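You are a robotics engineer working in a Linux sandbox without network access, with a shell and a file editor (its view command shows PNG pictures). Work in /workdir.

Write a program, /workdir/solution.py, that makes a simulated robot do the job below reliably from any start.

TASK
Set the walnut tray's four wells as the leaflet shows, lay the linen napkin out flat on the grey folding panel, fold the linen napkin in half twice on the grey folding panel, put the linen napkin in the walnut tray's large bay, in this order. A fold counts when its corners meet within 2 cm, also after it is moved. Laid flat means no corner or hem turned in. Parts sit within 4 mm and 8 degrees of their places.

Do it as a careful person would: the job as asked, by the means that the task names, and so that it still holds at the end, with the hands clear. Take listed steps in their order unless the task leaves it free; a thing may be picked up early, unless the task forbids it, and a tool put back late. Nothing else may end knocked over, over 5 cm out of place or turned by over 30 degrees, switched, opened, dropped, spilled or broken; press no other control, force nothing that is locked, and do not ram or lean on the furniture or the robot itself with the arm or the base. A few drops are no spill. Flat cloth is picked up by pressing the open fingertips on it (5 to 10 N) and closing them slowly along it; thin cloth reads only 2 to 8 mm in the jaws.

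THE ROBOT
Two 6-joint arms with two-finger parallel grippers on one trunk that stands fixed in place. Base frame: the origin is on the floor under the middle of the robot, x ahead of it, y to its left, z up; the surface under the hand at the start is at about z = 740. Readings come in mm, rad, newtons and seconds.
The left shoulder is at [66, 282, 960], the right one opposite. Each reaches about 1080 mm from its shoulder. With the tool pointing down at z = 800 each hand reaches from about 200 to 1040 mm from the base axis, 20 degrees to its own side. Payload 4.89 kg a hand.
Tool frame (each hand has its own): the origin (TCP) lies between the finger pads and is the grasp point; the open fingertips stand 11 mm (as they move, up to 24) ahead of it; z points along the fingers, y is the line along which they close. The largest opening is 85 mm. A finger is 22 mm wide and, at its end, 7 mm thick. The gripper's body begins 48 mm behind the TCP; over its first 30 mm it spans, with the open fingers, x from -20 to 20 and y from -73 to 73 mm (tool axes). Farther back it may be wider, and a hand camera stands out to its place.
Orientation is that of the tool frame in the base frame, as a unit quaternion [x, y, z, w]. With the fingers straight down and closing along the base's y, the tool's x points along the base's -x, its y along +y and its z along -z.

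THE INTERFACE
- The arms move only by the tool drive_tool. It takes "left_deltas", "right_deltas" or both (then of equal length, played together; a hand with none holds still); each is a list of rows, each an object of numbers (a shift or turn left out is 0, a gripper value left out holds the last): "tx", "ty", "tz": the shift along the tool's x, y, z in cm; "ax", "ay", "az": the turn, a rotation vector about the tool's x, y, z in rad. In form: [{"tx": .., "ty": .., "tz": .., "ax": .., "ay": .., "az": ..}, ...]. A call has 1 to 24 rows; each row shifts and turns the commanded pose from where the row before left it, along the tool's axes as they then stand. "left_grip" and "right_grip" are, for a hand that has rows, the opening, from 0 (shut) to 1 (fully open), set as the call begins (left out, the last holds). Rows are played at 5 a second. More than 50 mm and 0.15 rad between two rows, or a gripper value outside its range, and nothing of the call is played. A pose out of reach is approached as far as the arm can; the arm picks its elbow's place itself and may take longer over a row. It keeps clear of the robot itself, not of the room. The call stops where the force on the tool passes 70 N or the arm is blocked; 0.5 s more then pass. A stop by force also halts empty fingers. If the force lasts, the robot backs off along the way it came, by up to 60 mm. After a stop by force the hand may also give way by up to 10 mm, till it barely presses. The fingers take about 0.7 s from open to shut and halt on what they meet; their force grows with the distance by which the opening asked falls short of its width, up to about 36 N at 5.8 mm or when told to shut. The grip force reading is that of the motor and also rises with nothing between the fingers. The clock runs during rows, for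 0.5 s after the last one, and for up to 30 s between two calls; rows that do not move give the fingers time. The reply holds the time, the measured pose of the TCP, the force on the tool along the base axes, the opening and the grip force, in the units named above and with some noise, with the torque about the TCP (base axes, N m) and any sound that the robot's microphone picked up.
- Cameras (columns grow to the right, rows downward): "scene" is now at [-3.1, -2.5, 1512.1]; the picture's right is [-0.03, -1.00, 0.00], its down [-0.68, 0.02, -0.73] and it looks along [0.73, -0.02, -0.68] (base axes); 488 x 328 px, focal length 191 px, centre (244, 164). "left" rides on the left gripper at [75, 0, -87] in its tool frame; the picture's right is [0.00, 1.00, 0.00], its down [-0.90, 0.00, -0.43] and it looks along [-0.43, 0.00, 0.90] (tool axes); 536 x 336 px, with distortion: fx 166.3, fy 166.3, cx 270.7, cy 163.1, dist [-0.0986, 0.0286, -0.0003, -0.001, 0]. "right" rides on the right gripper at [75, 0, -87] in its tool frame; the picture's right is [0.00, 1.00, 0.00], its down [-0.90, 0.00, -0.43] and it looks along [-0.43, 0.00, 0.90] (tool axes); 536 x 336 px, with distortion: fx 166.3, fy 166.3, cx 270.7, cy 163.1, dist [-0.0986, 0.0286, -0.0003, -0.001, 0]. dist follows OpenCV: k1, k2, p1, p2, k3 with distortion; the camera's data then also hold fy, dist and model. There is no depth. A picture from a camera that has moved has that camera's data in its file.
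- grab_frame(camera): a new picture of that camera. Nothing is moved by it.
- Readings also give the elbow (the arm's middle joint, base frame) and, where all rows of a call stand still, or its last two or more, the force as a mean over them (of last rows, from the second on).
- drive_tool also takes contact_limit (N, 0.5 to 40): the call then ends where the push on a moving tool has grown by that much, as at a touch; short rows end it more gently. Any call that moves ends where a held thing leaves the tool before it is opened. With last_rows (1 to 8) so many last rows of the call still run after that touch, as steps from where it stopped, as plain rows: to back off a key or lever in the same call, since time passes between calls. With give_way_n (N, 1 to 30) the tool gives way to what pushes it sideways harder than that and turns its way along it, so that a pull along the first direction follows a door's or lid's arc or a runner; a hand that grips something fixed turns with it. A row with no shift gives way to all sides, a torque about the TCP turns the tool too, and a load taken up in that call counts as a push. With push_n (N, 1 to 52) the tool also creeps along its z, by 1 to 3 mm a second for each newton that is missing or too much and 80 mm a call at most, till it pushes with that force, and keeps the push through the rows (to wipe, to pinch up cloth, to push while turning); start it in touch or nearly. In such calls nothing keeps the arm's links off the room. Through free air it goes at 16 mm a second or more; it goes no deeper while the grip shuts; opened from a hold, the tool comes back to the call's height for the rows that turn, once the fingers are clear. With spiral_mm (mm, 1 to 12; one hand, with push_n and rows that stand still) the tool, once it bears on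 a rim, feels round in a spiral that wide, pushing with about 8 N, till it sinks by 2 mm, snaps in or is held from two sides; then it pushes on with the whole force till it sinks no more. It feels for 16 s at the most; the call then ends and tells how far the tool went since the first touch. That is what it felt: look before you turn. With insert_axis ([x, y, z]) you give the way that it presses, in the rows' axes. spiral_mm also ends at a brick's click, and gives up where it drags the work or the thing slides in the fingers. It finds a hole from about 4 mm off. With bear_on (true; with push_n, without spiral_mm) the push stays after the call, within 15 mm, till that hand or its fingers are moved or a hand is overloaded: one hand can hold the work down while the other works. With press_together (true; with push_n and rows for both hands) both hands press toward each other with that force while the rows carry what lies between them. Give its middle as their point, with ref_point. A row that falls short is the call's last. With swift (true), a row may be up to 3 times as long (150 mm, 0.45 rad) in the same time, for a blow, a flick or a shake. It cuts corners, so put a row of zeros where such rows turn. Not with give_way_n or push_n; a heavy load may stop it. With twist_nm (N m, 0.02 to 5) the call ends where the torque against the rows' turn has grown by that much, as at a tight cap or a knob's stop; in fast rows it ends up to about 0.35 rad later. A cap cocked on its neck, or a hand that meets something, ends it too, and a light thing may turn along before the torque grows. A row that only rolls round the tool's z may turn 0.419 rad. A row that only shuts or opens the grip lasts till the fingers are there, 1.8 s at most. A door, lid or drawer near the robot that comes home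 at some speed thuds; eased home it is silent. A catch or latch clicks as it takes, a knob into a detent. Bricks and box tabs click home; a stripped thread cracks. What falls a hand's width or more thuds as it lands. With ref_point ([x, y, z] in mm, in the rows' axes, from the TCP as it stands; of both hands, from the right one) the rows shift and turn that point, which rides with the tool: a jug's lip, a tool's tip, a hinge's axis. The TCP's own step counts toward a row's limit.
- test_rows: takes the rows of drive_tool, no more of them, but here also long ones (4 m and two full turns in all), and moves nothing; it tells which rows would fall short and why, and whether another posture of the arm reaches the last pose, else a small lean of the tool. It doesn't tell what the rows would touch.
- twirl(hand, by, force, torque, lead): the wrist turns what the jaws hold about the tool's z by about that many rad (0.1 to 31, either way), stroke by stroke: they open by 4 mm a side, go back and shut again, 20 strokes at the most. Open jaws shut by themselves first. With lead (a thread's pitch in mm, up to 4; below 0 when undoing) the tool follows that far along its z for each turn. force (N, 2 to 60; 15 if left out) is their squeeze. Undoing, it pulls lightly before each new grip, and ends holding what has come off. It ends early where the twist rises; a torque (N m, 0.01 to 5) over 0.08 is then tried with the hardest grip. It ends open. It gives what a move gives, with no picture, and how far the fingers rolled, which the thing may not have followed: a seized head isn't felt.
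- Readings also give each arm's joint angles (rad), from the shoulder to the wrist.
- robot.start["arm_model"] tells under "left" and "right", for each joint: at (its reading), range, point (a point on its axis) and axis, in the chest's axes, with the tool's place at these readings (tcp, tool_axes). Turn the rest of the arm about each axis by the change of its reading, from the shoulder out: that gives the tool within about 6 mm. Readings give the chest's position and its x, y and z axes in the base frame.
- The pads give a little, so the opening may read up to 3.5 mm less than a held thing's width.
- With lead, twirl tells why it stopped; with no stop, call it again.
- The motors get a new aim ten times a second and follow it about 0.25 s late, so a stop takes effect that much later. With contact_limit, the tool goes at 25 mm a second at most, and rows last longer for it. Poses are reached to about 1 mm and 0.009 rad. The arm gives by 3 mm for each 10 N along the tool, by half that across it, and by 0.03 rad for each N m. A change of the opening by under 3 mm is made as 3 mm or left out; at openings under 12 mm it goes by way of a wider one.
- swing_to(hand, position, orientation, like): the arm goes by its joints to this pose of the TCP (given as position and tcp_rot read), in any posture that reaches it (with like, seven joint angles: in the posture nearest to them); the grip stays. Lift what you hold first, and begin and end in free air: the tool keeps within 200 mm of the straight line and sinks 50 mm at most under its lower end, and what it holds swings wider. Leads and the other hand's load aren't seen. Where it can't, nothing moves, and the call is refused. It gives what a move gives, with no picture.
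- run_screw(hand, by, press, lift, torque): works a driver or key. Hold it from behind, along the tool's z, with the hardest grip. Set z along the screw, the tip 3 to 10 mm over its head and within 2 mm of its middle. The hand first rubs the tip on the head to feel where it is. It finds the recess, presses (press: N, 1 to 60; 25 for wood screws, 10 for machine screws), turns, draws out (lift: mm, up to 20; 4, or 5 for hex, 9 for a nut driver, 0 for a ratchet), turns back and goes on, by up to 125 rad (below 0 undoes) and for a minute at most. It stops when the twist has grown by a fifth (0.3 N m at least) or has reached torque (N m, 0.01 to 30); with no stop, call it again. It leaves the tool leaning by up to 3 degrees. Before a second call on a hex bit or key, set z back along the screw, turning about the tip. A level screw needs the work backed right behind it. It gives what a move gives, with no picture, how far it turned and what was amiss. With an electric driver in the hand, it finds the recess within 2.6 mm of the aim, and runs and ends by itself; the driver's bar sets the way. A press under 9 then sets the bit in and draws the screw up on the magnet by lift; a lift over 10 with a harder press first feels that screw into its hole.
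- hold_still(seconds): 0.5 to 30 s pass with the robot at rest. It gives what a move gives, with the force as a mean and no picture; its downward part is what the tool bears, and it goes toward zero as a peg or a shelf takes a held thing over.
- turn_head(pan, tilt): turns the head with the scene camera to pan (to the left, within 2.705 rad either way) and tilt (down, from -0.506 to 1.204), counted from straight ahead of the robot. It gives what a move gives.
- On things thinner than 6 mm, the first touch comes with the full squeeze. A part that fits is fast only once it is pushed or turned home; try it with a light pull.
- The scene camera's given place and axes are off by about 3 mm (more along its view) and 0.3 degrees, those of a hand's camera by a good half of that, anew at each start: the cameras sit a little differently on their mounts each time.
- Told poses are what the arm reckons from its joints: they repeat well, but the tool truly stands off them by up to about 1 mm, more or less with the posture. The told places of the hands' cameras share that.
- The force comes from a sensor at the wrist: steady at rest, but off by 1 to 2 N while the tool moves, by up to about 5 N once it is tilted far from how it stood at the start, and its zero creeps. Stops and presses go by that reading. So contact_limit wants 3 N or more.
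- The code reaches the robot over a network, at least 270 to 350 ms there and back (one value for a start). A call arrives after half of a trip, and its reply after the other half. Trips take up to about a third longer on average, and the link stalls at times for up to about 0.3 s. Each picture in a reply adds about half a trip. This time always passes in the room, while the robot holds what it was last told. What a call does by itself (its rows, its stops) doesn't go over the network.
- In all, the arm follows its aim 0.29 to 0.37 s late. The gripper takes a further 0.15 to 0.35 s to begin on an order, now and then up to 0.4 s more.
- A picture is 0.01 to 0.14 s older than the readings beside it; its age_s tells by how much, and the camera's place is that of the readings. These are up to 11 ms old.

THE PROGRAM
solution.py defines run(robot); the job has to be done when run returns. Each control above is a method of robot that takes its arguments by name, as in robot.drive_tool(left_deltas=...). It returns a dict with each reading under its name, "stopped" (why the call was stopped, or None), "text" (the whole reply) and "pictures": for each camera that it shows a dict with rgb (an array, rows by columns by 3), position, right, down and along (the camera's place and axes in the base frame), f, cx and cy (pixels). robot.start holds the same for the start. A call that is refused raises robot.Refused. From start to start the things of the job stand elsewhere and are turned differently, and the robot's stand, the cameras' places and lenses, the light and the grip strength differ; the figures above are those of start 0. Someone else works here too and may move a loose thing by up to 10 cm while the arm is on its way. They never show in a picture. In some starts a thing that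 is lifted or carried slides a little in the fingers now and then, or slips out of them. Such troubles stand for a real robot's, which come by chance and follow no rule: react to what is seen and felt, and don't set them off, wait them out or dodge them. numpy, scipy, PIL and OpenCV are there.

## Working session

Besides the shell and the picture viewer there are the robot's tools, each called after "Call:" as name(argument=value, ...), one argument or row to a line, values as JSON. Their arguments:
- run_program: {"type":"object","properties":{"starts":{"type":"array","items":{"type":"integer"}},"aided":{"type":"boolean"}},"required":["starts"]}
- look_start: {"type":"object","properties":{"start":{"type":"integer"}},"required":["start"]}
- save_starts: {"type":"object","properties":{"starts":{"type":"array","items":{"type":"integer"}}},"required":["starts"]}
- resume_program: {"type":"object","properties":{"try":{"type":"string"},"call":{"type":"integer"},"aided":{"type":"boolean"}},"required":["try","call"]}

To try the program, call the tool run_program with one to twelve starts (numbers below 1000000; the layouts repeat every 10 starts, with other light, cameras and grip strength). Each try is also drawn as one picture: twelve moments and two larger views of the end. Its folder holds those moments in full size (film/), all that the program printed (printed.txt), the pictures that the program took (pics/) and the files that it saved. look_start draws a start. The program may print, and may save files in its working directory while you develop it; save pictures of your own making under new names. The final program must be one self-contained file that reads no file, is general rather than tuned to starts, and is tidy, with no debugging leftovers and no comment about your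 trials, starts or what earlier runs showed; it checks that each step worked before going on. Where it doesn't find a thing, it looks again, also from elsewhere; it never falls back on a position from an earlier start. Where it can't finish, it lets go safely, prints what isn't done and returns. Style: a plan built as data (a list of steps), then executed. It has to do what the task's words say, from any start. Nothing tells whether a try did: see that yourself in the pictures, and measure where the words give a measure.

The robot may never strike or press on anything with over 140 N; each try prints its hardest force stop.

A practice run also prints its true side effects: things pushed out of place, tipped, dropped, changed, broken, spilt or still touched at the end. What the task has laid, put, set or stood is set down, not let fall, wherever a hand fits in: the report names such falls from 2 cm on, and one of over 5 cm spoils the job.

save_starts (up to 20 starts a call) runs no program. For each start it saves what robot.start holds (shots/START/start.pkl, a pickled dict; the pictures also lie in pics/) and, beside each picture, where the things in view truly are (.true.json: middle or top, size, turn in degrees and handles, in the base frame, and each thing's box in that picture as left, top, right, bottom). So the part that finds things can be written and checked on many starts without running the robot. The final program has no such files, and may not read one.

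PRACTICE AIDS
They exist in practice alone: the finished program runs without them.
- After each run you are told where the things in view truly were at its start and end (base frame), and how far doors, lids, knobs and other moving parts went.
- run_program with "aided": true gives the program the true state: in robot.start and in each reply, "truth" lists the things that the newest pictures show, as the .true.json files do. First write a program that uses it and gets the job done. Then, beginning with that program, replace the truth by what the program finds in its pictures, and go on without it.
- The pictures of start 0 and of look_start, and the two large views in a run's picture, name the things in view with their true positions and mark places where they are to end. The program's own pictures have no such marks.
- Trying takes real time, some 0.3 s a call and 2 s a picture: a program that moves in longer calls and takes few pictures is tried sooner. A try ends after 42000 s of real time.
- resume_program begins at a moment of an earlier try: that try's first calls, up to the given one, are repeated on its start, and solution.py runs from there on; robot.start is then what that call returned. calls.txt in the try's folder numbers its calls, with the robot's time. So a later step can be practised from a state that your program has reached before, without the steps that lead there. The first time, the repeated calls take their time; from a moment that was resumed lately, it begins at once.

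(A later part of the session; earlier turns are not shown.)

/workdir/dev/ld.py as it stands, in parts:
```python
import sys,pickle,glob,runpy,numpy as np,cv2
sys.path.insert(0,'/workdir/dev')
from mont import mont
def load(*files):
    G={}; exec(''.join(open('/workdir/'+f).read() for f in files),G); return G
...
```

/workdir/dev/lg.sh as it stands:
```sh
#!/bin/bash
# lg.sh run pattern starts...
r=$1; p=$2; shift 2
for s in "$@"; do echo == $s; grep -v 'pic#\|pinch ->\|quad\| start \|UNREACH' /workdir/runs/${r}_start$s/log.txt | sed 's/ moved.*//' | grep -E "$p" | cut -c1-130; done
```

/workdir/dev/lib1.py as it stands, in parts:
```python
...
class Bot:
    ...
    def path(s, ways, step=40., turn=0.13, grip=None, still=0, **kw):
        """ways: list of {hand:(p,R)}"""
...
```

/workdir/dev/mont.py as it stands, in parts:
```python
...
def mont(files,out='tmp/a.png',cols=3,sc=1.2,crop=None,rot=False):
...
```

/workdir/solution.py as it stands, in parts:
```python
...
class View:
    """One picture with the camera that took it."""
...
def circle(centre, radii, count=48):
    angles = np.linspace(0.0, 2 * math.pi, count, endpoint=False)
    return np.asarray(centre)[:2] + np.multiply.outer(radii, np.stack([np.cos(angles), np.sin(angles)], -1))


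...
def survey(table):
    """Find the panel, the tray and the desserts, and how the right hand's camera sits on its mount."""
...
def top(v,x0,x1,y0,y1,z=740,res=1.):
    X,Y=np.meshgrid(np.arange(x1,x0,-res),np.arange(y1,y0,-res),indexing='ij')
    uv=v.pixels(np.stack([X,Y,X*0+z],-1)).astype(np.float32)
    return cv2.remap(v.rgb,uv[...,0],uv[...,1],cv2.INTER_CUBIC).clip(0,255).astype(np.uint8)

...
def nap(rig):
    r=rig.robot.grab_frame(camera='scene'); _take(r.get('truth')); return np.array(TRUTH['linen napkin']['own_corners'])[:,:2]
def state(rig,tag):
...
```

Call:
run_program(
  starts=[600,604,610,614,620,624,630,634],
  aided=true,
)

```text
start 600: the program ran to its end; ended at 279 s after 153 calls; force stops 0; side effects: none; picture: runs/035_start600/film.png
truly, at the start (base frame, mm): walnut tray middle [814.0, -429.0, 748.0], turned 92.0 degrees; espresso tumbler middle [742.0, 311.0, 773.0], turned -92.0 degrees; mousse glass middle [641.0, 291.0, 771.0], turned -137.0 degrees; fluted cake middle [738.0, 148.0, 765.0], turned -48.0 degrees; pistachio macaron middle [805.0, 165.0, 756.0], turned -179.0 degrees; raspberry macaron middle [764.0, 431.0, 751.0], turned -95.0 degrees; linen napkin middle [1008.0, 349.0, 749.0], its own corners [[986.0, 214.0, 741.0], [872.0, 244.0, 742.0], [1000.0, 499.0, 777.0], [1082.0, 463.0, 741.0]], 45% lying open; grey folding panel top [830.0, -100.0, 740.0], turned 0.0 degrees; walnut tray's large bay top [776.0, -431.0, 747.0], turned 92.0 degrees; slate platter middle [730.0, 215.0, 742.0], turned -90.0 degrees
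truly, at the end (base frame, mm): walnut tray middle [814.0, -429.0, 748.0], turned 92.0 degrees; espresso tumbler middle [742.0, 311.0, 773.0], turned -92.0 degrees; mousse glass middle [641.0, 291.0, 771.0], turned -137.0 degrees; fluted cake middle [738.0, 148.0, 765.0], turned -48.0 degrees; pistachio macaron middle [805.0, 165.0, 756.0], turned -179.0 degrees; raspberry macaron middle [764.0, 431.0, 751.0], turned -95.0 degrees; linen napkin middle [779.0, -421.0, 750.0], its own corners [[701.0, -493.0, 749.0], [713.0, -505.0, 755.0], [711.0, -494.0, 751.0], [703.0, -498.0, 748.0]], 27% lying open; grey folding panel top [830.0, -100.0, 740.0], turned 0.0 degrees; walnut tray's large bay top [776.0, -431.0, 747.0], turned 92.0 degrees; slate platter middle [730.0, 215.0, 742.0], turned -90.0 degrees; leaflet middle [1143.0, -233.0, 873.0], turned -97.0 degrees

start 604: the program ran to its end; ended at 292 s after 153 calls; force stops 0; side effects: none; picture: runs/035_start604/film.png
truly, at the start (base frame, mm): walnut tray middle [831.0, -428.0, 748.0], turned 103.0 degrees; espresso tumbler middle [789.0, 310.0, 773.0], turned 23.0 degrees; mousse glass middle [645.0, 137.0, 771.0], turned 39.0 degrees; fluted cake middle [797.0, 220.0, 765.0], turned 148.0 degrees; pistachio macaron middle [643.0, 223.0, 756.0], turned 111.0 degrees; raspberry macaron middle [724.0, 409.0, 751.0], turned 125.0 degrees; linen napkin middle [983.0, 324.0, 749.0], its own corners [[999.0, 182.0, 741.0], [868.0, 201.0, 742.0], [905.0, 474.0, 741.0], [1053.0, 450.0, 741.0]], 48% lying open; grey folding panel top [830.0, -100.0, 740.0], turned 0.0 degrees; walnut tray's large bay top [794.0, -437.0, 747.0], turned 103.0 degrees; slate platter middle [716.0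, 220.0, 742.0], turned -95.0 degrees
truly, at the end (base frame, mm): walnut tray middle [831.0, -428.0, 748.0], turned 103.0 degrees; espresso tumbler middle [789.0, 310.0, 773.0], turned 23.0 degrees; mousse glass middle [645.0, 137.0, 771.0], turned 39.0 degrees; fluted cake middle [797.0, 220.0, 765.0], turned 148.0 degrees; pistachio macaron middle [643.0, 223.0, 756.0], turned 111.0 degrees; raspberry macaron middle [724.0, 409.0, 751.0], turned 125.0 degrees; linen napkin middle [795.0, -428.0, 750.0], its own corners [[733.0, -518.0, 750.0], [744.0, -519.0, 757.0], [742.0, -513.0, 754.0], [739.0, -519.0, 750.0]], 26% lying open; grey folding panel top [830.0, -100.0, 740.0], turned 0.0 degrees; walnut tray's large bay top [794.0, -437.0, 747.0], turned 103.0 degrees; slate platter middle [716.0, 220.0, 742.0], turned -95.0 degrees; leaflet middle [1145.0, -243.0, 873.0], turned -85.0 degrees

start 610: the program ran to its end; ended at 290 s after 153 calls; force stops 0; side effects: none; picture: runs/035_start610/film.png
truly, at the start (base frame, mm): walnut tray middle [814.0, -429.0, 748.0], turned 92.0 degrees; espresso tumbler middle [742.0, 311.0, 773.0], turned -92.0 degrees; mousse glass middle [641.0, 291.0, 771.0], turned -137.0 degrees; fluted cake middle [738.0, 148.0, 765.0], turned -48.0 degrees; pistachio macaron middle [805.0, 165.0, 756.0], turned -179.0 degrees; raspberry macaron middle [764.0, 431.0, 751.0], turned -95.0 degrees; linen napkin middle [1008.0, 349.0, 749.0], its own corners [[986.0, 214.0, 741.0], [872.0, 244.0, 742.0], [1000.0, 499.0, 777.0], [1082.0, 463.0, 741.0]], 45% lying open; grey folding panel top [830.0, -100.0, 740.0], turned 0.0 degrees; walnut tray's large bay top [776.0, -431.0, 747.0], turned 92.0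 degrees; slate platter middle [730.0, 215.0, 742.0], turned -90.0 degrees
truly, at the end (base frame, mm): walnut tray middle [814.0, -429.0, 748.0], turned 92.0 degrees; espresso tumbler middle [742.0, 311.0, 773.0], turned -92.0 degrees; mousse glass middle [641.0, 291.0, 771.0], turned -137.0 degrees; fluted cake middle [738.0, 148.0, 765.0], turned -48.0 degrees; pistachio macaron middle [805.0, 165.0, 756.0], turned -179.0 degrees; raspberry macaron middle [764.0, 431.0, 751.0], turned -95.0 degrees; linen napkin middle [776.0, -421.0, 751.0], its own corners [[702.0, -508.0, 748.0], [711.0, -492.0, 754.0], [707.0, -492.0, 755.0], [703.0, -502.0, 749.0]], 26% lying open; grey folding panel top [830.0, -100.0, 740.0], turned 0.0 degrees; walnut tray's large bay top [776.0, -431.0, 747.0], turned 92.0 degrees; slate platter middle [730.0, 215.0, 742.0], turned -90.0 degrees; leaflet middle [1143.0, -233.0, 873.0], turned -97.0 degrees

start 614: the program ran to its end; ended at 305 s after 154 calls; force stops 0; side effects: none; picture: runs/035_start614/film.png
truly, at the start (base frame, mm): walnut tray middle [831.0, -428.0, 748.0], turned 103.0 degrees; espresso tumbler middle [789.0, 310.0, 773.0], turned 23.0 degrees; mousse glass middle [645.0, 137.0, 771.0], turned 39.0 degrees; fluted cake middle [797.0, 220.0, 765.0], turned 148.0 degrees; pistachio macaron middle [643.0, 223.0, 756.0], turned 111.0 degrees; raspberry macaron middle [724.0, 409.0, 751.0], turned 125.0 degrees; linen napkin middle [983.0, 324.0, 749.0], its own corners [[999.0, 182.0, 741.0], [868.0, 201.0, 742.0], [905.0, 474.0, 741.0], [1053.0, 450.0, 741.0]], 48% lying open; grey folding panel top [830.0, -100.0, 740.0], turned 0.0 degrees; walnut tray's large bay top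 [794.0, -437.0, 747.0], turned 103.0 degrees; slate platter middle [716.0, 220.0, 742.0], turned -95.0 degrees
truly, at the end (base frame, mm): walnut tray middle [831.0, -428.0, 748.0], turned 103.0 degrees; espresso tumbler middle [789.0, 310.0, 773.0], turned 23.0 degrees; mousse glass middle [645.0, 137.0, 771.0], turned 39.0 degrees; fluted cake middle [797.0, 220.0, 765.0], turned 148.0 degrees; pistachio macaron middle [643.0, 223.0, 756.0], turned 111.0 degrees; raspberry macaron middle [724.0, 409.0, 751.0], turned 125.0 degrees; linen napkin middle [795.0, -425.0, 751.0], its own corners [[746.0, -525.0, 748.0], [741.0, -512.0, 755.0], [741.0, -514.0, 754.0], [741.0, -518.0, 748.0]], 26% lying open; grey folding panel top [830.0, -100.0, 740.0], turned 0.0 degrees; walnut tray's large bay top [794.0, -437.0, 747.0], turned 103.0 degrees; slate platter middle [716.0, 220.0, 742.0], turned -95.0 degrees; leaflet middle [1145.0, -243.0, 873.0], turned -85.0 degrees

start 620: the program ran to its end; ended at 222 s after 119 calls; force stops 0; side effects: none; picture: runs/035_start620/film.png
truly, at the start (base frame, mm): walnut tray middle [814.0, -429.0, 748.0], turned 92.0 degrees; espresso tumbler middle [742.0, 311.0, 773.0], turned -92.0 degrees; mousse glass middle [641.0, 291.0, 771.0], turned -137.0 degrees; fluted cake middle [738.0, 148.0, 765.0], turned -48.0 degrees; pistachio macaron middle [805.0, 165.0, 756.0], turned -179.0 degrees; raspberry macaron middle [764.0, 431.0, 751.0], turned -95.0 degrees; linen napkin middle [1008.0, 349.0, 749.0], its own corners [[986.0, 214.0, 741.0], [872.0, 244.0, 742.0], [1000.0, 499.0, 777.0], [1082.0, 463.0, 741.0]], 45% lying open; grey folding panel top [830.0, -100.0, 740.0], turned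 0.0 degrees; walnut tray's large bay top [776.0, -431.0, 747.0], turned 92.0 degrees; slate platter middle [730.0, 215.0, 742.0], turned -90.0 degrees
truly, at the end (base frame, mm): walnut tray middle [814.0, -429.0, 748.0], turned 92.0 degrees; espresso tumbler middle [742.0, 311.0, 773.0], turned -92.0 degrees; mousse glass middle [641.0, 291.0, 771.0], turned -137.0 degrees; fluted cake middle [738.0, 148.0, 765.0], turned -48.0 degrees; pistachio macaron middle [805.0, 165.0, 756.0], turned -179.0 degrees; raspberry macaron middle [764.0, 431.0, 751.0], turned -95.0 degrees; linen napkin middle [730.0, -61.0, 745.0], its own corners [[796.0, -150.0, 743.0], [805.0, -143.0, 755.0], [678.0, -16.0, 768.0], [796.0, -145.0, 741.0]], 26% lying open; grey folding panel top [830.0, -100.0, 740.0], turned 0.0 degrees; walnut tray's large bay top [776.0, -431.0, 747.0], turned 92.0 degrees; slate platter middle [730.0, 215.0, 742.0], turned -90.0 degrees; leaflet middle [1143.0, -233.0, 873.0], turned -97.0 degrees
Traceback (most recent call last):
  File "solution.py", line 1589, in run
    try: _run(robot)
         ~~~~^^^^^^^
  File "solution.py", line 1557, in run
    bay=transfer5(rig,table,Ln,'diag',30); topview(rig,'d4',bay,130,1000); rel(rig,'TRAY')
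  File "solution.py", line 1561, in transfer5
    if max(gap(a,b) for a in C for b in C)>60: raise Trouble('bad fold')
                                               ^^^^^^^^^^^^^^^^^^^^^^^^^
<run_path>.Trouble: bad fold

start 624: the program ran to its end; ended at 274 s after 151 calls; force stops 0; side effects: none; picture: runs/035_start624/film.png
truly, at the start (base frame, mm): walnut tray middle [831.0, -428.0, 748.0], turned 103.0 degrees; espresso tumbler middle [789.0, 310.0, 773.0], turned 23.0 degrees; mousse glass middle [645.0, 137.0, 771.0], turned 39.0 degrees; fluted cake middle [797.0, 220.0, 765.0], turned 148.0 degrees; pistachio macaron middle [643.0, 223.0, 756.0], turned 111.0 degrees; raspberry macaron middle [724.0, 409.0, 751.0], turned 125.0 degrees; linen napkin middle [983.0, 324.0, 749.0], its own corners [[999.0, 182.0, 741.0], [868.0, 201.0, 742.0], [905.0, 474.0, 741.0], [1053.0, 450.0, 741.0]], 48% lying open; grey folding panel top [830.0, -100.0, 740.0], turned 0.0 degrees; walnut tray's large bay top [794.0, -437.0, 747.0], turned 103.0 degrees; slate platter middle [716.0, 220.0, 742.0], turned -95.0 degrees
truly, at the end (base frame, mm): walnut tray middle [831.0, -428.0, 748.0], turned 103.0 degrees; espresso tumbler middle [789.0, 310.0, 773.0], turned 23.0 degrees; mousse glass middle [645.0, 137.0, 771.0], turned 39.0 degrees; fluted cake middle [797.0, 220.0, 765.0], turned 148.0 degrees; pistachio macaron middle [643.0, 223.0, 756.0], turned 111.0 degrees; raspberry macaron middle [724.0, 409.0, 751.0], turned 125.0 degrees; linen napkin middle [791.0, -427.0, 750.0], its own corners [[721.0, -506.0, 752.0], [761.0, -521.0, 757.0], [731.0, -510.0, 750.0], [728.0, -522.0, 750.0]], 27% lying open; grey folding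 panel top [830.0, -100.0, 740.0], turned 0.0 degrees; walnut tray's large bay top [794.0, -437.0, 747.0], turned 103.0 degrees; slate platter middle [716.0, 220.0, 742.0], turned -95.0 degrees; leaflet middle [1145.0, -243.0, 873.0], turned -85.0 degrees

start 630: the program ran to its end; ended at 230 s after 122 calls; force stops 0; side effects: none; picture: runs/035_start630/film.png
truly, at the start (base frame, mm): walnut tray middle [814.0, -429.0, 748.0], turned 92.0 degrees; espresso tumbler middle [742.0, 311.0, 773.0], turned -92.0 degrees; mousse glass middle [641.0, 291.0, 771.0], turned -137.0 degrees; fluted cake middle [738.0, 148.0, 765.0], turned -48.0 degrees; pistachio macaron middle [805.0, 165.0, 756.0], turned -179.0 degrees; raspberry macaron middle [764.0, 431.0, 751.0], turned -95.0 degrees; linen napkin middle [1008.0, 349.0, 749.0], its own corners [[986.0, 214.0, 741.0], [872.0, 244.0, 742.0], [1000.0, 499.0, 777.0], [1082.0, 463.0, 741.0]], 45% lying open; grey folding panel top [830.0, -100.0, 740.0], turned 0.0 degrees; walnut tray's large bay top [776.0, -431.0, 747.0], turned 92.0 degrees; slate platter middle [730.0, 215.0, 742.0], turned -90.0 degrees
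truly, at the end (base frame, mm): walnut tray middle [814.0, -429.0, 748.0], turned 92.0 degrees; espresso tumbler middle [742.0, 311.0, 773.0], turned -92.0 degrees; mousse glass middle [641.0, 291.0, 771.0], turned -137.0 degrees; fluted cake middle [738.0, 148.0, 765.0], turned -48.0 degrees; pistachio macaron middle [805.0, 165.0, 756.0], turned -179.0 degrees; raspberry macaron middle [764.0, 431.0, 751.0], turned -95.0 degrees; linen napkin middle [654.0, 15.0, 753.0], its own corners [[634.0, -131.0, 741.0], [588.0, -55.0, 741.0], [721.0, 94.0, 743.0], [559.0, 1.0, 707.0]], 31% lying open; grey folding panel top [830.0, -100.0, 740.0], turned 0.0 degrees; walnut tray's large bay top [776.0, -431.0, 747.0], turned 92.0 degrees; slate platter middle [730.0, 215.0, 742.0], turned -90.0 degrees; leaflet middle [1143.0, -233.0, 873.0], turned -97.0 degrees
Traceback (most recent call last):
  File "solution.py", line 1589, in run
    try: _run(robot)
         ~~~~^^^^^^^
  File "solution.py", line 1557, in run
    bay=transfer5(rig,table,Ln,'diag',30); topview(rig,'d4',bay,130,1000); rel(rig,'TRAY')
  File "solution.py", line 1561, in transfer5
    if max(gap(a,b) for a in C for b in C)>60: raise Trouble('bad fold')
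                                               ^^^^^^^^^^^^^^^^^^^^^^^^^
<run_path>.Trouble: bad fold

start 634: the program ran to its end; ended at 304 s after 154 calls; force stops 0; side effects: none; picture: runs/035_start634/film.png
truly, at the start (base frame, mm): walnut tray middle [831.0, -428.0, 748.0], turned 103.0 degrees; espresso tumbler middle [789.0, 310.0, 773.0], turned 23.0 degrees; mousse glass middle [645.0, 137.0, 771.0], turned 39.0 degrees; fluted cake middle [797.0, 220.0, 765.0], turned 148.0 degrees; pistachio macaron middle [643.0, 223.0, 756.0], turned 111.0 degrees; raspberry macaron middle [724.0, 409.0, 751.0], turned 125.0 degrees; linen napkin middle [983.0, 324.0, 749.0], its own corners [[999.0, 182.0, 741.0], [868.0, 201.0, 742.0], [905.0, 474.0, 741.0], [1053.0, 450.0, 741.0]], 48% lying open; grey folding panel top [830.0, -100.0, 740.0], turned 0.0 degrees; walnut tray's large bay top [794.0, -437.0, 747.0], turned 103.0 degrees; slate platter middle [716.0, 220.0, 742.0], turned -95.0 degrees
truly, at the end (base frame, mm): walnut tray middle [831.0, -428.0, 748.0], turned 103.0 degrees; espresso tumbler middle [789.0, 310.0, 773.0], turned 23.0 degrees; mousse glass middle [645.0, 137.0, 771.0], turned 39.0 degrees; fluted cake middle [797.0, 220.0, 765.0], turned 148.0 degrees; pistachio macaron middle [643.0, 223.0, 756.0], turned 111.0 degrees; raspberry macaron middle [724.0, 409.0, 751.0], turned 125.0 degrees; linen napkin middle [795.0, -426.0, 751.0], its own corners [[747.0, -527.0, 748.0], [741.0, -511.0, 755.0], [739.0, -511.0, 755.0], [742.0, -520.0, 748.0]], 27% lying open; grey folding panel top [830.0, -100.0, 740.0], turned 0.0 degrees; walnut tray's large bay top [794.0, -437.0, 747.0], turned 103.0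 degrees; slate platter middle [716.0, 220.0, 742.0], turned -95.0 degrees; leaflet middle [1145.0, -243.0, 873.0], turned -85.0 degrees
```

```bash
cd /workdir; for s in 600 604 620 624 610 614 630 634; do echo == $s; sed -n '/ b4 /,$p' runs/035_start$s/log.txt | grep -E 'b4|edge|half|down|FOLD|TRAY|STOP|c4' | sed 's/DABC out.side.z//' | cut -c1-150; done
```

```text
== 600
163 b4 [[949,-132,744],[636,-130,746],[638,-129,745],[951,-126,741]] 0.51 752.0 d [313, 2, 313, 7, 311, 315]
179    STOP stopped in row 3 (left hand): the held thing left the tool; the commanded pose is now the 
192 edge 2.1 2.1
200 half [[804,-134,744],[707,-129,848],[705,-129,844],[806,-129,741]] 0.28 848.0 d [142, 4, 144, 6, 141, 146]
207 down  [[2,-5,3],[-2,4,33],[-5,5,29],[4,0,1]] top 33.0 max 33 2d 12
216 c4 [[804,-134,742],[817,-124,747],[811,-124,746],[806,-129,741]] 0.26 761.0 d [17, 6, 9, 5, 13, 13]
216 FOLD  [[-3,-5,2],[10,5,7],[4,5,6],[-1,0,1]] top 21.0 max 17 2d 16
248 edge 3.1
270 down  [[-3,-5,43],[10,8,45],[2,5,42],[1,0,43]] top 45.0 max 18 2d 18
277 TRAY  [[-2,-4,9],[10,8,15],[-1,6,11],[3,-2,8]] top 28.0 max 18 2d 17
== 604
170 b4 [[952,-130,749],[641,-132,745],[640,-132,744],[952,-123,743]] 0.50 751.0 d [311, 1, 312, 9, 312, 311]
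187    STOP stopped in row 3 (left hand): the held thing left the tool; the commanded pose is now the 
201 edge 7.9 2.0
209 half [[807,-139,748],[704,-132,844],[704,-132,845],[808,-132,743]] 0.28 845.0 d [141, 1, 146, 9, 142, 145]
216 down  [[2,-5,10],[-5,3,28],[-5,3,29],[4,2,3]] top 32.0 max 28 2d 11
227 c4 [[808,-140,743],[814,-132,750],[811,-132,749],[808,-132,741]] 0.26 759.0 d [12, 3, 9, 8, 10, 11]
227 FOLD  [[-1,-5,3],[5,3,10],[2,3,9],[-1,3,1]] top 19.0 max 12 2d 10
260 edge 2.9
283 down  [[-1,-5,45],[5,4,44],[0,3,42],[1,2,41]] top 45.0 max 11 2d 11
290 TRAY  [[0,-5,10],[4,5,17],[-3,5,14],[2,0,10]] top 25.0 max 13 2d 11
== 620
167 b4 [[952,-131,744],[641,-133,746],[641,-133,745],[953,-126,741]] 0.50 751.0 d [311, 1, 312, 6, 311, 312]
196 edge 2.9 1.9
204 half [[795,-150,744],[700,-130,834],[615,4,748],[796,-145,741]] 0.30 843.0 d [132, 180, 235, 6, 237, 134]
210 down  [[39,-47,5],[35,-38,29],[-78,88,29],[40,-42,1]] top 37.0 max 180 2d 179
219 c4 [[796,-150,743],[805,-143,755],[678,-16,768],[796,-145,741]] 0.26 775.0 d [17, 180, 177, 5, 180, 17]
219 FOLD  [[39,-46,3],[48,-39,15],[-79,88,28],[39,-41,1]] top 35.0 max 180 2d 180
== 624
160 b4 [[948,-132,748],[638,-132,742],[651,-156,747],[961,-123,743]] 0.52 753.0 d [310, 28, 312, 17, 298, 323]
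189 edge 2.0 2.0
197 half [[807,-140,748],[705,-132,845],[700,-158,831],[820,-133,743]] 0.32 845.0 d [141, 30, 151, 16, 137, 154]
203 down  [[0,-4,8],[-4,26,45],[-12,0,33],[13,4,3]] top 45.0 max 50 2d 30
211 c4 [[808,-141,746],[832,-106,748],[817,-133,743],[820,-133,742]] 0.27 760.0 d [42, 31, 3, 15, 12, 30]
211 FOLD  [[-7,-5,6],[17,30,8],[2,3,3],[5,3,2]] top 20.0 max 42 2d 42
243 edge 2.7
265 down  [[-9,-4,45],[12,33,43],[1,2,45],[8,2,49]] top 49.0 max 42 2d 42
272 TRAY  [[-8,-4,12],[15,32,17],[-2,5,10],[9,-1,10]] top 31.0 max 43 2d 43
== 610
166 b4 [[951,-132,745],[641,-130,746],[636,-127,746],[950,-126,742]] 0.51 753.0 d [310, 6, 314, 7, 315, 309]
196 edge 1.6 2.0
213 half [[576,-150,740],[753,-128,875],[752,-125,877],[576,-145,741]] 0.32 877.0 d [224, 4, 223, 5, 224, 223]
220 down  [[2,6,-2],[-7,-3,25],[-5,-7,26],[2,1,-1]] top 26.0 max 32 2d 15
230 c4 [[570,-149,739],[576,-141,748],[573,-138,748],[570,-144,740]] 0.26 755.0 d [13, 4, 10, 5, 15, 10]
230 FOLD  [[1,5,-1],[-5,-3,8],[-2,-6,8],[1,0,0]] top 15.0 max 15 2d 11
259 edge 2.9
280 down  [[6,0,49],[-5,3,41],[-7,0,41],[0,0,47]] top 49.0 max 15 2d 13
289 TRAY  [[7,-2,8],[-8,7,14],[-9,3,15],[1,-1,9]] top 27.0 max 19 2d 18
== 614
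178 b4 [[951,-132,748],[640,-132,746],[640,-132,745],[951,-126,743]] 0.50 752.0 d [311, 1, 311, 8, 311, 311]
207 edge 2.2 2.2
224 half [[578,-131,740],[753,-135,874],[753,-135,872],[576,-124,741]] 0.32 875.0 d [220, 2, 220, 7, 219, 222]
232 down  [[0,5,0],[0,-2,25],[-2,-2,23],[2,-2,1]] top 28.0 max 26 2d 7
242 c4 [[578,-132,741],[573,-125,747],[574,-125,747],[576,-125,741]] 0.27 758.0 d [10, 1, 6, 7, 10, 7]
242 FOLD  [[-2,5,1],[3,-2,7],[2,-2,7],[0,-2,1]] top 18.0 max 10 2d 9
272 edge 2.9
296 down  [[5,3,44],[-4,-3,43],[-4,-3,42],[-1,0,42]] top 44.0 max 11 2d 11
303 TRAY  [[7,2,8],[-7,0,15],[-5,-1,14],[-1,-1,8]] top 27.0 max 16 2d 14
== 630
166 b4 [[951,-133,744],[639,-132,747],[637,-130,746],[950,-128,741]] 0.51 752.0 d [312, 3, 313, 6, 314, 311]
194 edge 10.4 9.2
210 half [[582,-123,741],[750,-131,875],[771,42,742],[570,27,719]] 0.33 875.0 d [215, 219, 203, 152, 251, 286]
218 down  [[3,119,1],[49,48,27],[-84,-106,4],[80,-13,-31]] top 38.0 max 241 2d 241
226 c4 [[634,-131,741],[588,-55,741],[721,94,743],[559,1,707]] 0.31 778.0 d [89, 200, 190, 156, 241, 72]
226 FOLD  [[4,119,1],[50,43,1],[-83,-106,3],[79,-13,-33]] top 38.0 max 241 2d 241
== 634
173 b4 [[949,-132,749],[637,-131,747],[637,-129,746],[949,-125,742]] 0.51 753.0 d [312, 2, 312, 10, 312, 312]
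205 edge 2.0 2.0
222 half [[582,-133,741],[752,-130,874],[753,-129,872],[580,-126,741]] 0.32 874.0 d [216, 2, 217, 7, 215, 217]
230 down  [[0,6,1],[0,-5,26],[-2,-6,24],[2,-1,1]] top 27.0 max 27 2d 12
240 c4 [[582,-134,741],[577,-124,748],[577,-121,747],[580,-127,741]] 0.27 759.0 d [13, 3, 9, 7, 15, 8]
240 FOLD  [[-2,7,1],[3,-3,8],[3,-6,7],[0,0,1]] top 19.0 max 15 2d 14
272 edge 2.7
295 down  [[7,3,43],[-6,-3,40],[-7,-4,40],[1,1,42]] top 43.0 max 16 2d 16
303 TRAY  [[8,3,8],[-8,0,15],[-9,-2,15],[1,-1,8]] top 29.0 max 19 2d 18
```

```bash
cd /workdir; for s in 600 604 620 624 610 614 630 634; do grep -E ' slid \[|gripped \[|scoop' runs/035_start$s/log.txt | cut -c1-110; done; python3 dev/mont.py runs/035_start{600,620,630}/v_{e1,e2}_right.png -c 2 -s 1.6 --crop 120,0,416,200 2>&1 | tail -3; cat dev/mont.py
```

```text
36 slid [[983,105,741],[891,-36,741],[826,273,741],[989,355,741]] 0.68 770.0 d [168, 316, 182, 250, 230, 403]
180 slid [[869,-133,744],[557,-131,734],[559,-128,735],[871,-127,741]] 0.50 751.0 d [312, 4, 312, 7, 310, 314]
189 scoop ((-0.2 -0.1 0.5) (0.3 0.0 0.0))
192 gripped [[869,-133,744],[556,-129,753],[563,-129,750],[871,-127,741]] 0.50 754.0 d [313, 8, 308, 7, 306, 3
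37 slid [[988,98,741],[886,-29,742],[826,273,741],[989,353,741]] 0.66 767.0 d [163, 308, 182, 255, 238, 396]
189 slid [[871,-136,748],[561,-133,736],[560,-131,736],[871,-128,743]] 0.50 748.0 d [310, 2, 311, 9, 311, 310]
198 scoop ((0.3 0.4 -0.7) (0.5 0.4 -0.7))
201 gripped [[871,-136,748],[559,-132,750],[562,-131,749],[871,-128,743]] 0.50 753.0 d [312, 3, 309, 9, 309, 3
38 slid [[985,107,741],[890,-36,741],[826,273,741],[983,356,741]] 0.68 769.0 d [172, 316, 178, 249, 230, 403]
184 slid [[865,-141,744],[564,-133,721],[564,-133,720],[866,-136,741]] 0.49 749.0 d [302, 1, 303, 6, 302, 303]
193 scoop ((-0.5 -0.3 -0.3) (0.0 0.2 -0.2))
196 gripped [[864,-142,744],[574,-131,746],[579,-128,742],[865,-136,741]] 0.48 754.0 d [290, 7, 286, 7, 285, 2
36 slid [[990,101,741],[890,-31,742],[822,272,741],[984,356,741]] 0.67 769.0 d [166, 311, 182, 255, 240, 398]
177 slid [[872,-139,748],[562,-134,737],[573,-158,746],[885,-131,743]] 0.51 753.0 d [310, 28, 313, 16, 300, 32
186 scoop ((-0.2 0.1 -0.2) (-0.4 -0.2 0.2))
189 gripped [[871,-139,748],[560,-132,751],[574,-158,747],[884,-130,743]] 0.52 753.0 d [311, 30, 311, 17, 298,
40 slid [[981,105,741],[890,-37,741],[826,272,741],[986,355,741]] 0.68 769.0 d [169, 316, 180, 250, 228, 404]
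183 slid [[871,-128,745],[563,-131,731],[559,-128,729],[870,-122,742]] 0.50 751.0 d [308, 5, 311, 7, 312, 307]
193 scoop ((-0.2 -0.3 -0.5) (0.3 -0.3 0.5))
196 gripped [[871,-128,745],[562,-128,752],[560,-125,752],[870,-122,742]] 0.49 758.0 d [309, 4, 310, 7, 311, 3
39 slid [[988,96,741],[884,-27,742],[826,274,741],[990,353,741]] 0.66 766.0 d [161, 307, 182, 257, 241, 395]
194 slid [[873,-130,749],[562,-135,741],[562,-134,740],[874,-124,743]] 0.50 751.0 d [311, 1, 312, 9, 311, 312]
204 scoop ((-0.4 0.2 1.0) (-0.4 0.3 0.1))
207 gripped [[873,-130,749],[561,-134,751],[564,-134,750],[874,-124,743]] 0.51 755.0 d [312, 3, 310, 9, 309, 3
39 slid [[982,105,741],[891,-36,741],[826,273,741],[986,355,741]] 0.68 769.0 d [168, 316, 180, 250, 229, 402]
182 slid [[869,-133,744],[562,-133,727],[561,-130,725],[869,-128,741]] 0.50 751.0 d [307, 4, 308, 6, 309, 307]
191 scoop ((-0.4 -0.7 0.0) (0.4 0.2 -0.2))
194 gripped [[870,-133,744],[564,-131,746],[571,-129,751],[869,-128,741]] 0.50 753.0 d [306, 9, 298, 6, 299, 3
37 slid [[989,98,741],[886,-29,742],[826,273,741],[989,353,741]] 0.66 767.0 d [164, 308, 182, 255, 239, 396]
191 slid [[872,-131,749],[560,-132,740],[560,-130,739],[872,-125,742]] 0.50 753.0 d [312, 2, 312, 9, 312, 312]
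201 scoop ((-0.1 -0.6 0.4) (0.0 -0.1 0.3))
205 gripped [[872,-131,748],[560,-131,752],[563,-130,750],[872,-125,742]] 0.50 753.0 d [312, 4, 309, 8, 309, 3
usage: mont.py [-h] [-o O] [-c C] [-s S] [--crop CROP CROP CROP CROP] [--rot]
               files [files ...]
mont.py: error: argument --crop: expected 4 arguments
import sys,cv2,numpy as np,os
def mont(files,out='tmp/a.png',cols=3,sc=1.2,crop=None,rot=False):
    ims=[]
    for f in files:
        im=cv2.imread(f) if isinstance(f,str) else f
        if crop: im=im[crop[1]:crop[3],crop[0]:crop[2]]
        if rot: im=im[::-1,::-1]
        im=cv2.resize(im,None,fx=sc,fy=sc,interpolation=cv2.INTER_CUBIC if sc>=1 else cv2.INTER_AREA)
        if isinstance(f,str): cv2.putText(im,os.path.basename(f)[:-4],(5,18),0,.6,(0,255,0),2)
        ims.append(im)
    H=max(i.shape[0] for i in ims);W=max(i.shape[1] for i in ims)
    ims=[cv2.copyMakeBorder(i,0,H-i.shape[0],0,W-i.shape[1],0) for i in ims]
    while len(ims)%cols: ims.append(ims[0]*0)
    cv2.imwrite(out,np.vstack([np.hstack(ims[i:i+cols]) for i in range(0,len(ims),cols)]))
if __name__=='__main__':
    import argparse
    a=argparse.ArgumentParser();a.add_argument('files',nargs='+');a.add_argument('-o',default='tmp/a.png');a.add_argument('-c',type=int,default=3);a.add_argument('-s',type=float,default=1.2);a.add_argument('--crop',type=int,nargs=4);a.add_argument('--rot',action='store_true')
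    a=a.parse_args();mont(a.files,a.o,a.c,a.s,a.crop,a.rot)
```

View /workdir/tmp/a.png

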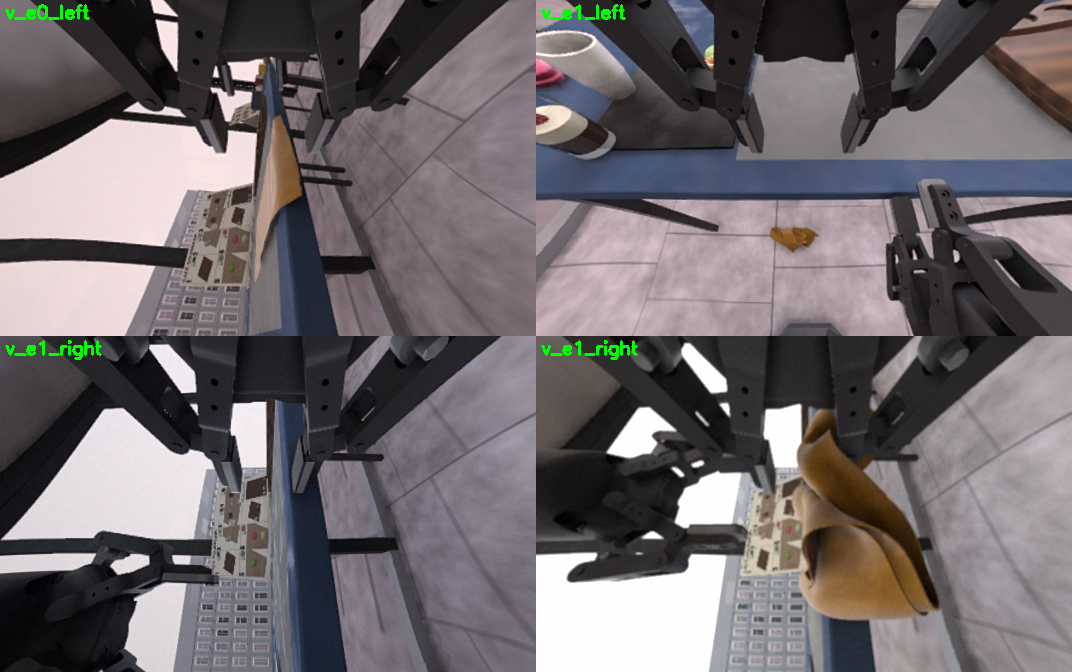

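```bash
cd /workdir; dev/lg.sh 035 ' a3 | a4 | a5 |pinch|square|b4' 624; python3 dev/mont.py runs/035_start624/v_{a3,a4,a5,b4}_top.png runs/035_start600/v_{c4,d4}_top.png runs/035_start604/v_{c4,d4}_top.png -c 4 -s 0.9
```

```text
== 624
52 pinch 36 7 (1.6) dz (-0.5) (0.1)
66 pinch 36 7 (2.0) dz (0.0) (1.1)
94 a3 [[937,-242,747],[638,-237,744],[631,73,741],[934,63,741]] 0.96 753.0 d [299, 310, 303, 305, 439, 421]
108 a4 [[937,-242,747],[634,-237,743],[626,73,741],[934,63,741]] 0.96 748.0 d [303, 310, 308, 305, 443, 424]
108 square 21.2 11.8
125 a5 [[940,-241,747],[630,-243,741],[629,72,741],[941,69,741]] 0.99 747.0 d [310, 315, 312, 310, 441, 441]
140 pinch 56 9 (2.3 3.5) dz (-3.8 -3.7) (1.5 0.5) drawn [[2,27],[1,26],[5,-17],[3,-28]] 764.0
160 b4 [[948,-132,748],[638,-132,742],[651,-156,747],[961,-123,743]] 0.52 753.0 d [310, 28, 312, 17, 298, 323]
```

View /workdir/tmp/a.png

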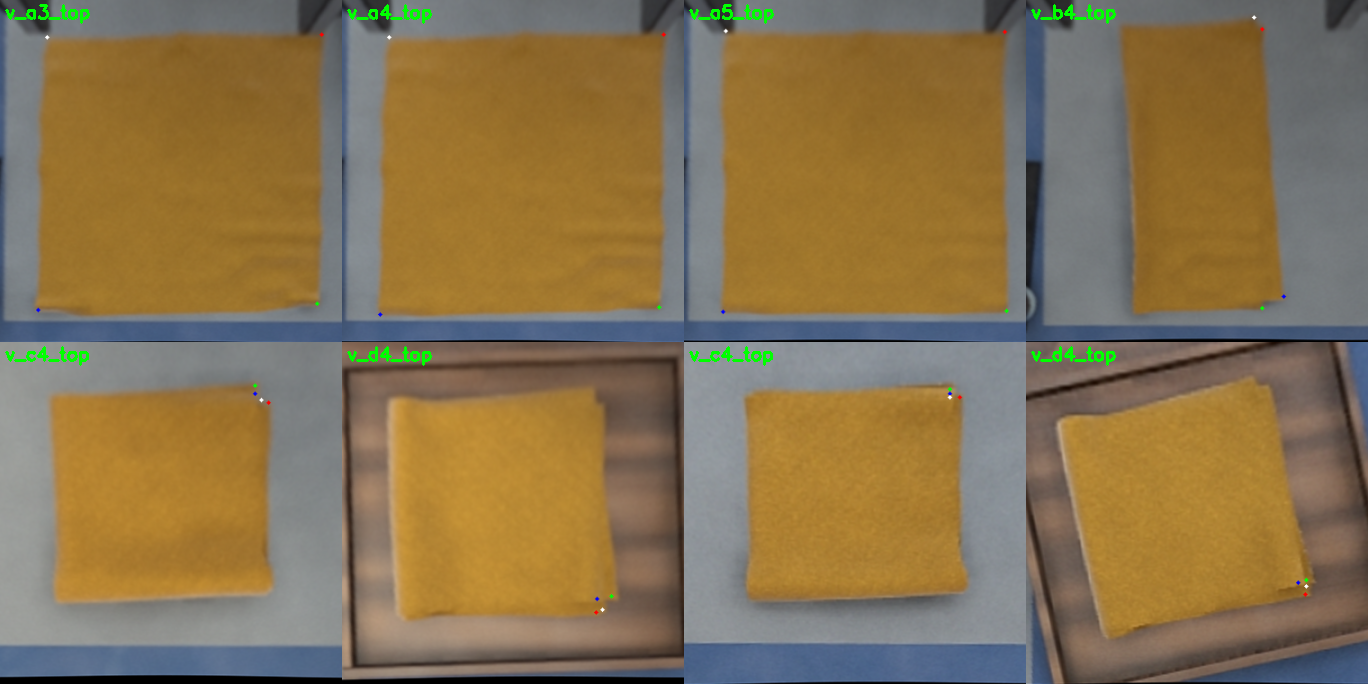

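```bash
cd /workdir; for r in 031 032 033 035; do for d in runs/${r}_start*; do a=$(grep -h 'pinch 56 9' $d/log.txt | head -1 | sed 's/.*56 9//; s/dz.*drawn//'); b=$(grep -h ' b4 ' $d/log.txt | sed 's/.* d //'); c=$(grep -h ' a4 ' $d/log.txt | sed 's/.* d //'); echo "${d#runs/} $a $b | $c"; done; done | tr -d ' ' | cut -c1-125
```

```text
031_start420(2.41.9)[[4,26],[2,27],[1,-28],[3,-27]]766.0[306,2,309,6,308,307]|
031_start424(2.12.3)[[8,30],[3,26],[2,-28],[3,-27]]766.0[305,3,311,9,307,309]|
031_start430(2.42.0)[[5,28],[2,26],[0,-29],[2,-27]]767.0[313,2,313,7,312,314]|[310,310,309,308,445,430]
031_start434(2.83.6)[[4,28],[1,26],[-1,-29],[2,-25]]766.0[312,4,311,9,310,313]|[305,309,308,306,444,424]
031_start440(2.42.4)[[3,26],[2,27],[2,-29],[3,-27]]766.0[313,2,312,8,311,314]|[309,307,309,306,444,426]
031_start444|
031_start450(2.02.4)[[10,31],[5,24],[2,-26],[5,-27]]766.0[307,5,305,5,305,307]|
031_start454(2.42.4)[[12,34],[4,24],[-1,-28],[3,-26]]766.0[305,10,301,10,296,310]|
031_start460(2.72.3)[[4,27],[0,27],[0,-28],[2,-25]]766.0[313,2,313,7,311,315]|[307,309,311,306,445,427]
031_start464|
031_start470(2.02.9)[[4,26],[3,27],[1,-29],[4,-27]]767.0[313,2,313,8,313,313]|[308,306,310,305,443,427]
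031_start474(2.92.4)[[3,25],[2,26],[-1,-28],[2,-27]]766.0[312,3,311,9,310,313]|[308,309,308,306,444,426]
032_start480(3.22.8)[[4,27],[2,25],[1,-28],[3,-27]]767.0[311,2,314,5,313,312]|[308,309,309,307,445,427]
032_start484(2.72.7)[[6,28],[2,26],[2,-28],[4,-27]]766.0[310,2,312,9,310,312]|[305,309,309,307,444,426]
032_start490(2.04.1)[[4,29],[3,27],[1,-28],[2,-26]]767.0[312,5,314,6,316,310]|[307,309,309,308,445,427]
032_start494(2.42.4)[[4,26],[2,27],[0,-28],[3,-27]]766.0[311,2,313,10,311,313]|[307,308,308,307,444,426]
032_start500(1.92.4)[[2,26],[0,29],[1,-29],[2,-27]]767.0[312,2,313,8,314,311]|[305,308,310,307,444,426]
032_start504(2.13.1)[[4,27],[2,25],[0,-28],[3,-26]]767.0[311,3,312,11,308,315]|[304,308,308,307,443,424]
032_start510(2.13.8)[[5,27],[3,26],[1,-29],[4,-25]]767.0[311,2,314,9,311,314]|[306,309,310,306,445,426]
032_start514(2.22.5)[[8,30],[3,28],[0,-28],[4,-26]]766.0[313,4,311,9,309,315]|[306,307,308,307,444,424]
032_start520(2.93.2)[[4,27],[2,27],[1,-29],[3,-26]]767.0[312,2,314,7,313,313]|[306,307,310,307,444,426]
032_start524(2.12.3)[[3,26],[-5,31],[-2,-26],[4,-25]]769.0[295,14,310,10,307,298]|[282,309,309,306,444,408]
032_start530(2.43.2)[[4,28],[2,27],[1,-28],[2,-26]]767.0[312,1,312,6,313,311]|[307,309,309,308,445,427]
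032_start534(3.62.1)[[3,26],[1,26],[1,-29],[3,-27]]766.0[309,4,311,10,311,309]|[308,309,307,307,443,427]
033_start540(2.82.4)[[4,27],[1,26],[-1,-29],[1,-26]]767.0[311,2,312,8,311,312]|[308,311,308,306,445,427]
033_start544(2.52.5)[[3,25],[2,27],[0,-28],[4,-26]]766.0[311,4,312,10,309,314]|[306,307,309,307,444,425]
033_start550(3.22.7)[[4,27],[2,25],[-1,-28],[2,-25]]766.0[311,2,312,5,312,311]|[306,310,307,308,445,426]
033_start554(2.02.0)[[4,28],[2,25],[1,-29],[1,-28]]767.0[312,3,312,11,313,311]|[304,309,308,309,444,425]
033_start560(3.12.1)[[5,27],[3,26],[2,-28],[3,-28]]767.0[307,2,308,9,309,306]|[309,310,309,307,445,429]
033_start564(3.32.9)[[5,27],[2,27],[2,-28],[3,-28]]766.0[311,4,312,10,311,312]|[307,310,308,307,444,427]
033_start570(1.92.9)[[4,28],[2,26],[0,-29],[3,-26]]767.0[312,1,314,6,312,314]|[305,310,310,307,445,426]
033_start574(1.92.4)[[8,32],[4,26],[1,-28],[4,-26]]767.0[312,3,313,11,309,316]|[306,306,310,307,444,425]
033_start580(2.72.4)[[3,26],[1,27],[0,-29],[1,-26]]767.0[311,3,314,6,314,311]|[306,310,310,307,445,427]
033_start584(1.92.4)[[3,27],[1,26],[2,-27],[3,-27]]766.0[310,5,312,8,313,309]|[305,309,308,309,443,427]
033_start590(2.03.9)[[4,26],[2,27],[0,-28],[3,-26]]766.0[310,1,313,6,311,312]|[304,309,309,307,444,425]
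033_start594(2.43.5)[[5,29],[3,26],[2,-27],[4,-26]]766.0[311,1,312,8,312,311]|[308,309,306,308,443,428]
035_start600(2.92.3)[[4,25],[2,26],[1,-28],[4,-25]]766.0[313,2,313,7,311,315]|[304,309,311,305,445,424]
035_start604(2.43.3)[[5,28],[2,27],[1,-29],[2,-27]]767.0[311,1,312,9,312,311]|[304,309,308,307,443,425]
035_start610(2.02.0)[[5,28],[3,27],[2,-28],[3,-26]]767.0[310,6,314,7,315,309]|[302,309,310,306,443,424]
035_start614(2.94.0)[[3,26],[2,27],[2,-28],[2,-25]]767.0[311,1,311,8,311,311]|[308,309,308,306,443,427]
035_start620(3.11.9)[[3,27],[3,27],[1,-28],[4,-27]]767.0[311,1,312,6,311,312]|[305,307,310,307,444,425]
035_start624(2.33.5)[[2,27],[1,26],[5,-17],[3,-28]]764.0[310,28,312,17,298,323]|[303,310,308,305,443,424]
035_start630(3.22.4)[[4,26],[2,25],[0,-30],[2,-26]]767.0[312,3,313,6,314,311]|[305,309,308,307,443,426]
035_start634(2.72.4)[[4,27],[2,26],[0,-29],[3,-26]]766.0[312,2,312,10,312,312]|[306,309,307,308,443,426]
```

```bash
cd /workdir; ls runs | grep 010_ | tr '\n' ' '; cat > tmp/v1.py <<'EOF'
import sys,pickle,glob; sys.path.insert(0,'/workdir'); sys.path.insert(0,'/workdir/dev')
from solution import *
from mont import mont
ims=[]
for s in range(20,30):
    S=pickle.load(open(f'/workdir/runs/010_start{s}/survey.pkl','rb'))
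    if s==20: print(type(S), [ (k if isinstance(k,str) else k.get('tag')) for k in S])
    items=S if isinstance(S,dict) else {k['tag']:k for k in S}
    it=items['L1']; T=it['truth']; T=T['things'] if isinstance(T,dict) and 'things' in T else T
    n=[t for t in (T.values() if isinstance(T,dict) else T) if t['name']=='linen napkin'][0]
    v=View(it['pic']); c=n['centre'] if 'centre' in n else n['middle']; half=210
    im=top(v,c[0]-half,c[0]+half,c[1]-half,c[1]+half,745,1.4)[...,::-1].copy()
    for i,p in enumerate(n['own_corners']): cv2.circle(im,(int((c[1]+half-p[1])/1.4),int((c[0]+half-p[0])/1.4)),3,[(0,0,255),(0,255,0),(255,0,0),(255,255,255)][i],-1)
    cv2.putText(im,str(s),(5,18),0,.6,(0,255,0),2); ims.append(im); print(s,v.origin.round(),np.array(n['own_corners']).astype(int).tolist(),n['top_z'])
mont(ims,cols=5,sc=1)
EOF
python3 tmp/v1.py
```

```text
010_start20 010_start21 010_start22 010_start23 010_start24 010_start25 010_start26 010_start27 010_start28 010_start29 <class 'dict'> ['s0', 'L0', 'R0', 's1', 'L1', 'R1', 'L2', 'R2', 'L3', 'R3', 'L4', 'R4']
20 [896. 373. 936.] [[986, 214, 741], [872, 244, 742], [1000, 499, 777], [1082, 463, 741]] 779.0
21 [867. 252. 935.] [[961, 67, 741], [845, 124, 742], [969, 378, 741], [1105, 307, 741]] 783.0
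22 [825. 214. 936.] [[986, 64, 741], [855, 73, 743], [875, 351, 741], [1062, 333, 741]] 784.0
23 [888. 284. 935.] [[973, 112, 741], [855, 163, 742], [1002, 404, 778], [1095, 357, 741]] 782.0
24 [846. 339. 936.] [[999, 182, 741], [868, 201, 742], [905, 474, 741], [1053, 450, 741]] 782.0
25 [844. 213. 935.] [[1019, 77, 741], [892, 69, 742], [875, 354, 741], [1034, 354, 741]] 781.0
26 [877. 196. 936.] [[1025, 38, 741], [896, 54, 742], [937, 335, 741], [1088, 306, 742]] 787.0
27 [866. 167. 935.] [[973, 1, 741], [862, 36, 742], [950, 297, 741], [1085, 242, 741]] 783.0
28 [859. 397. 936.] [[939, 210, 741], [831, 276, 741], [968, 517, 741], [1094, 436, 741]] 784.0
29 [886. 378. 936.] [[1024, 215, 741], [899, 247, 741], [954, 509, 768], [1092, 484, 741]] 783.0
```

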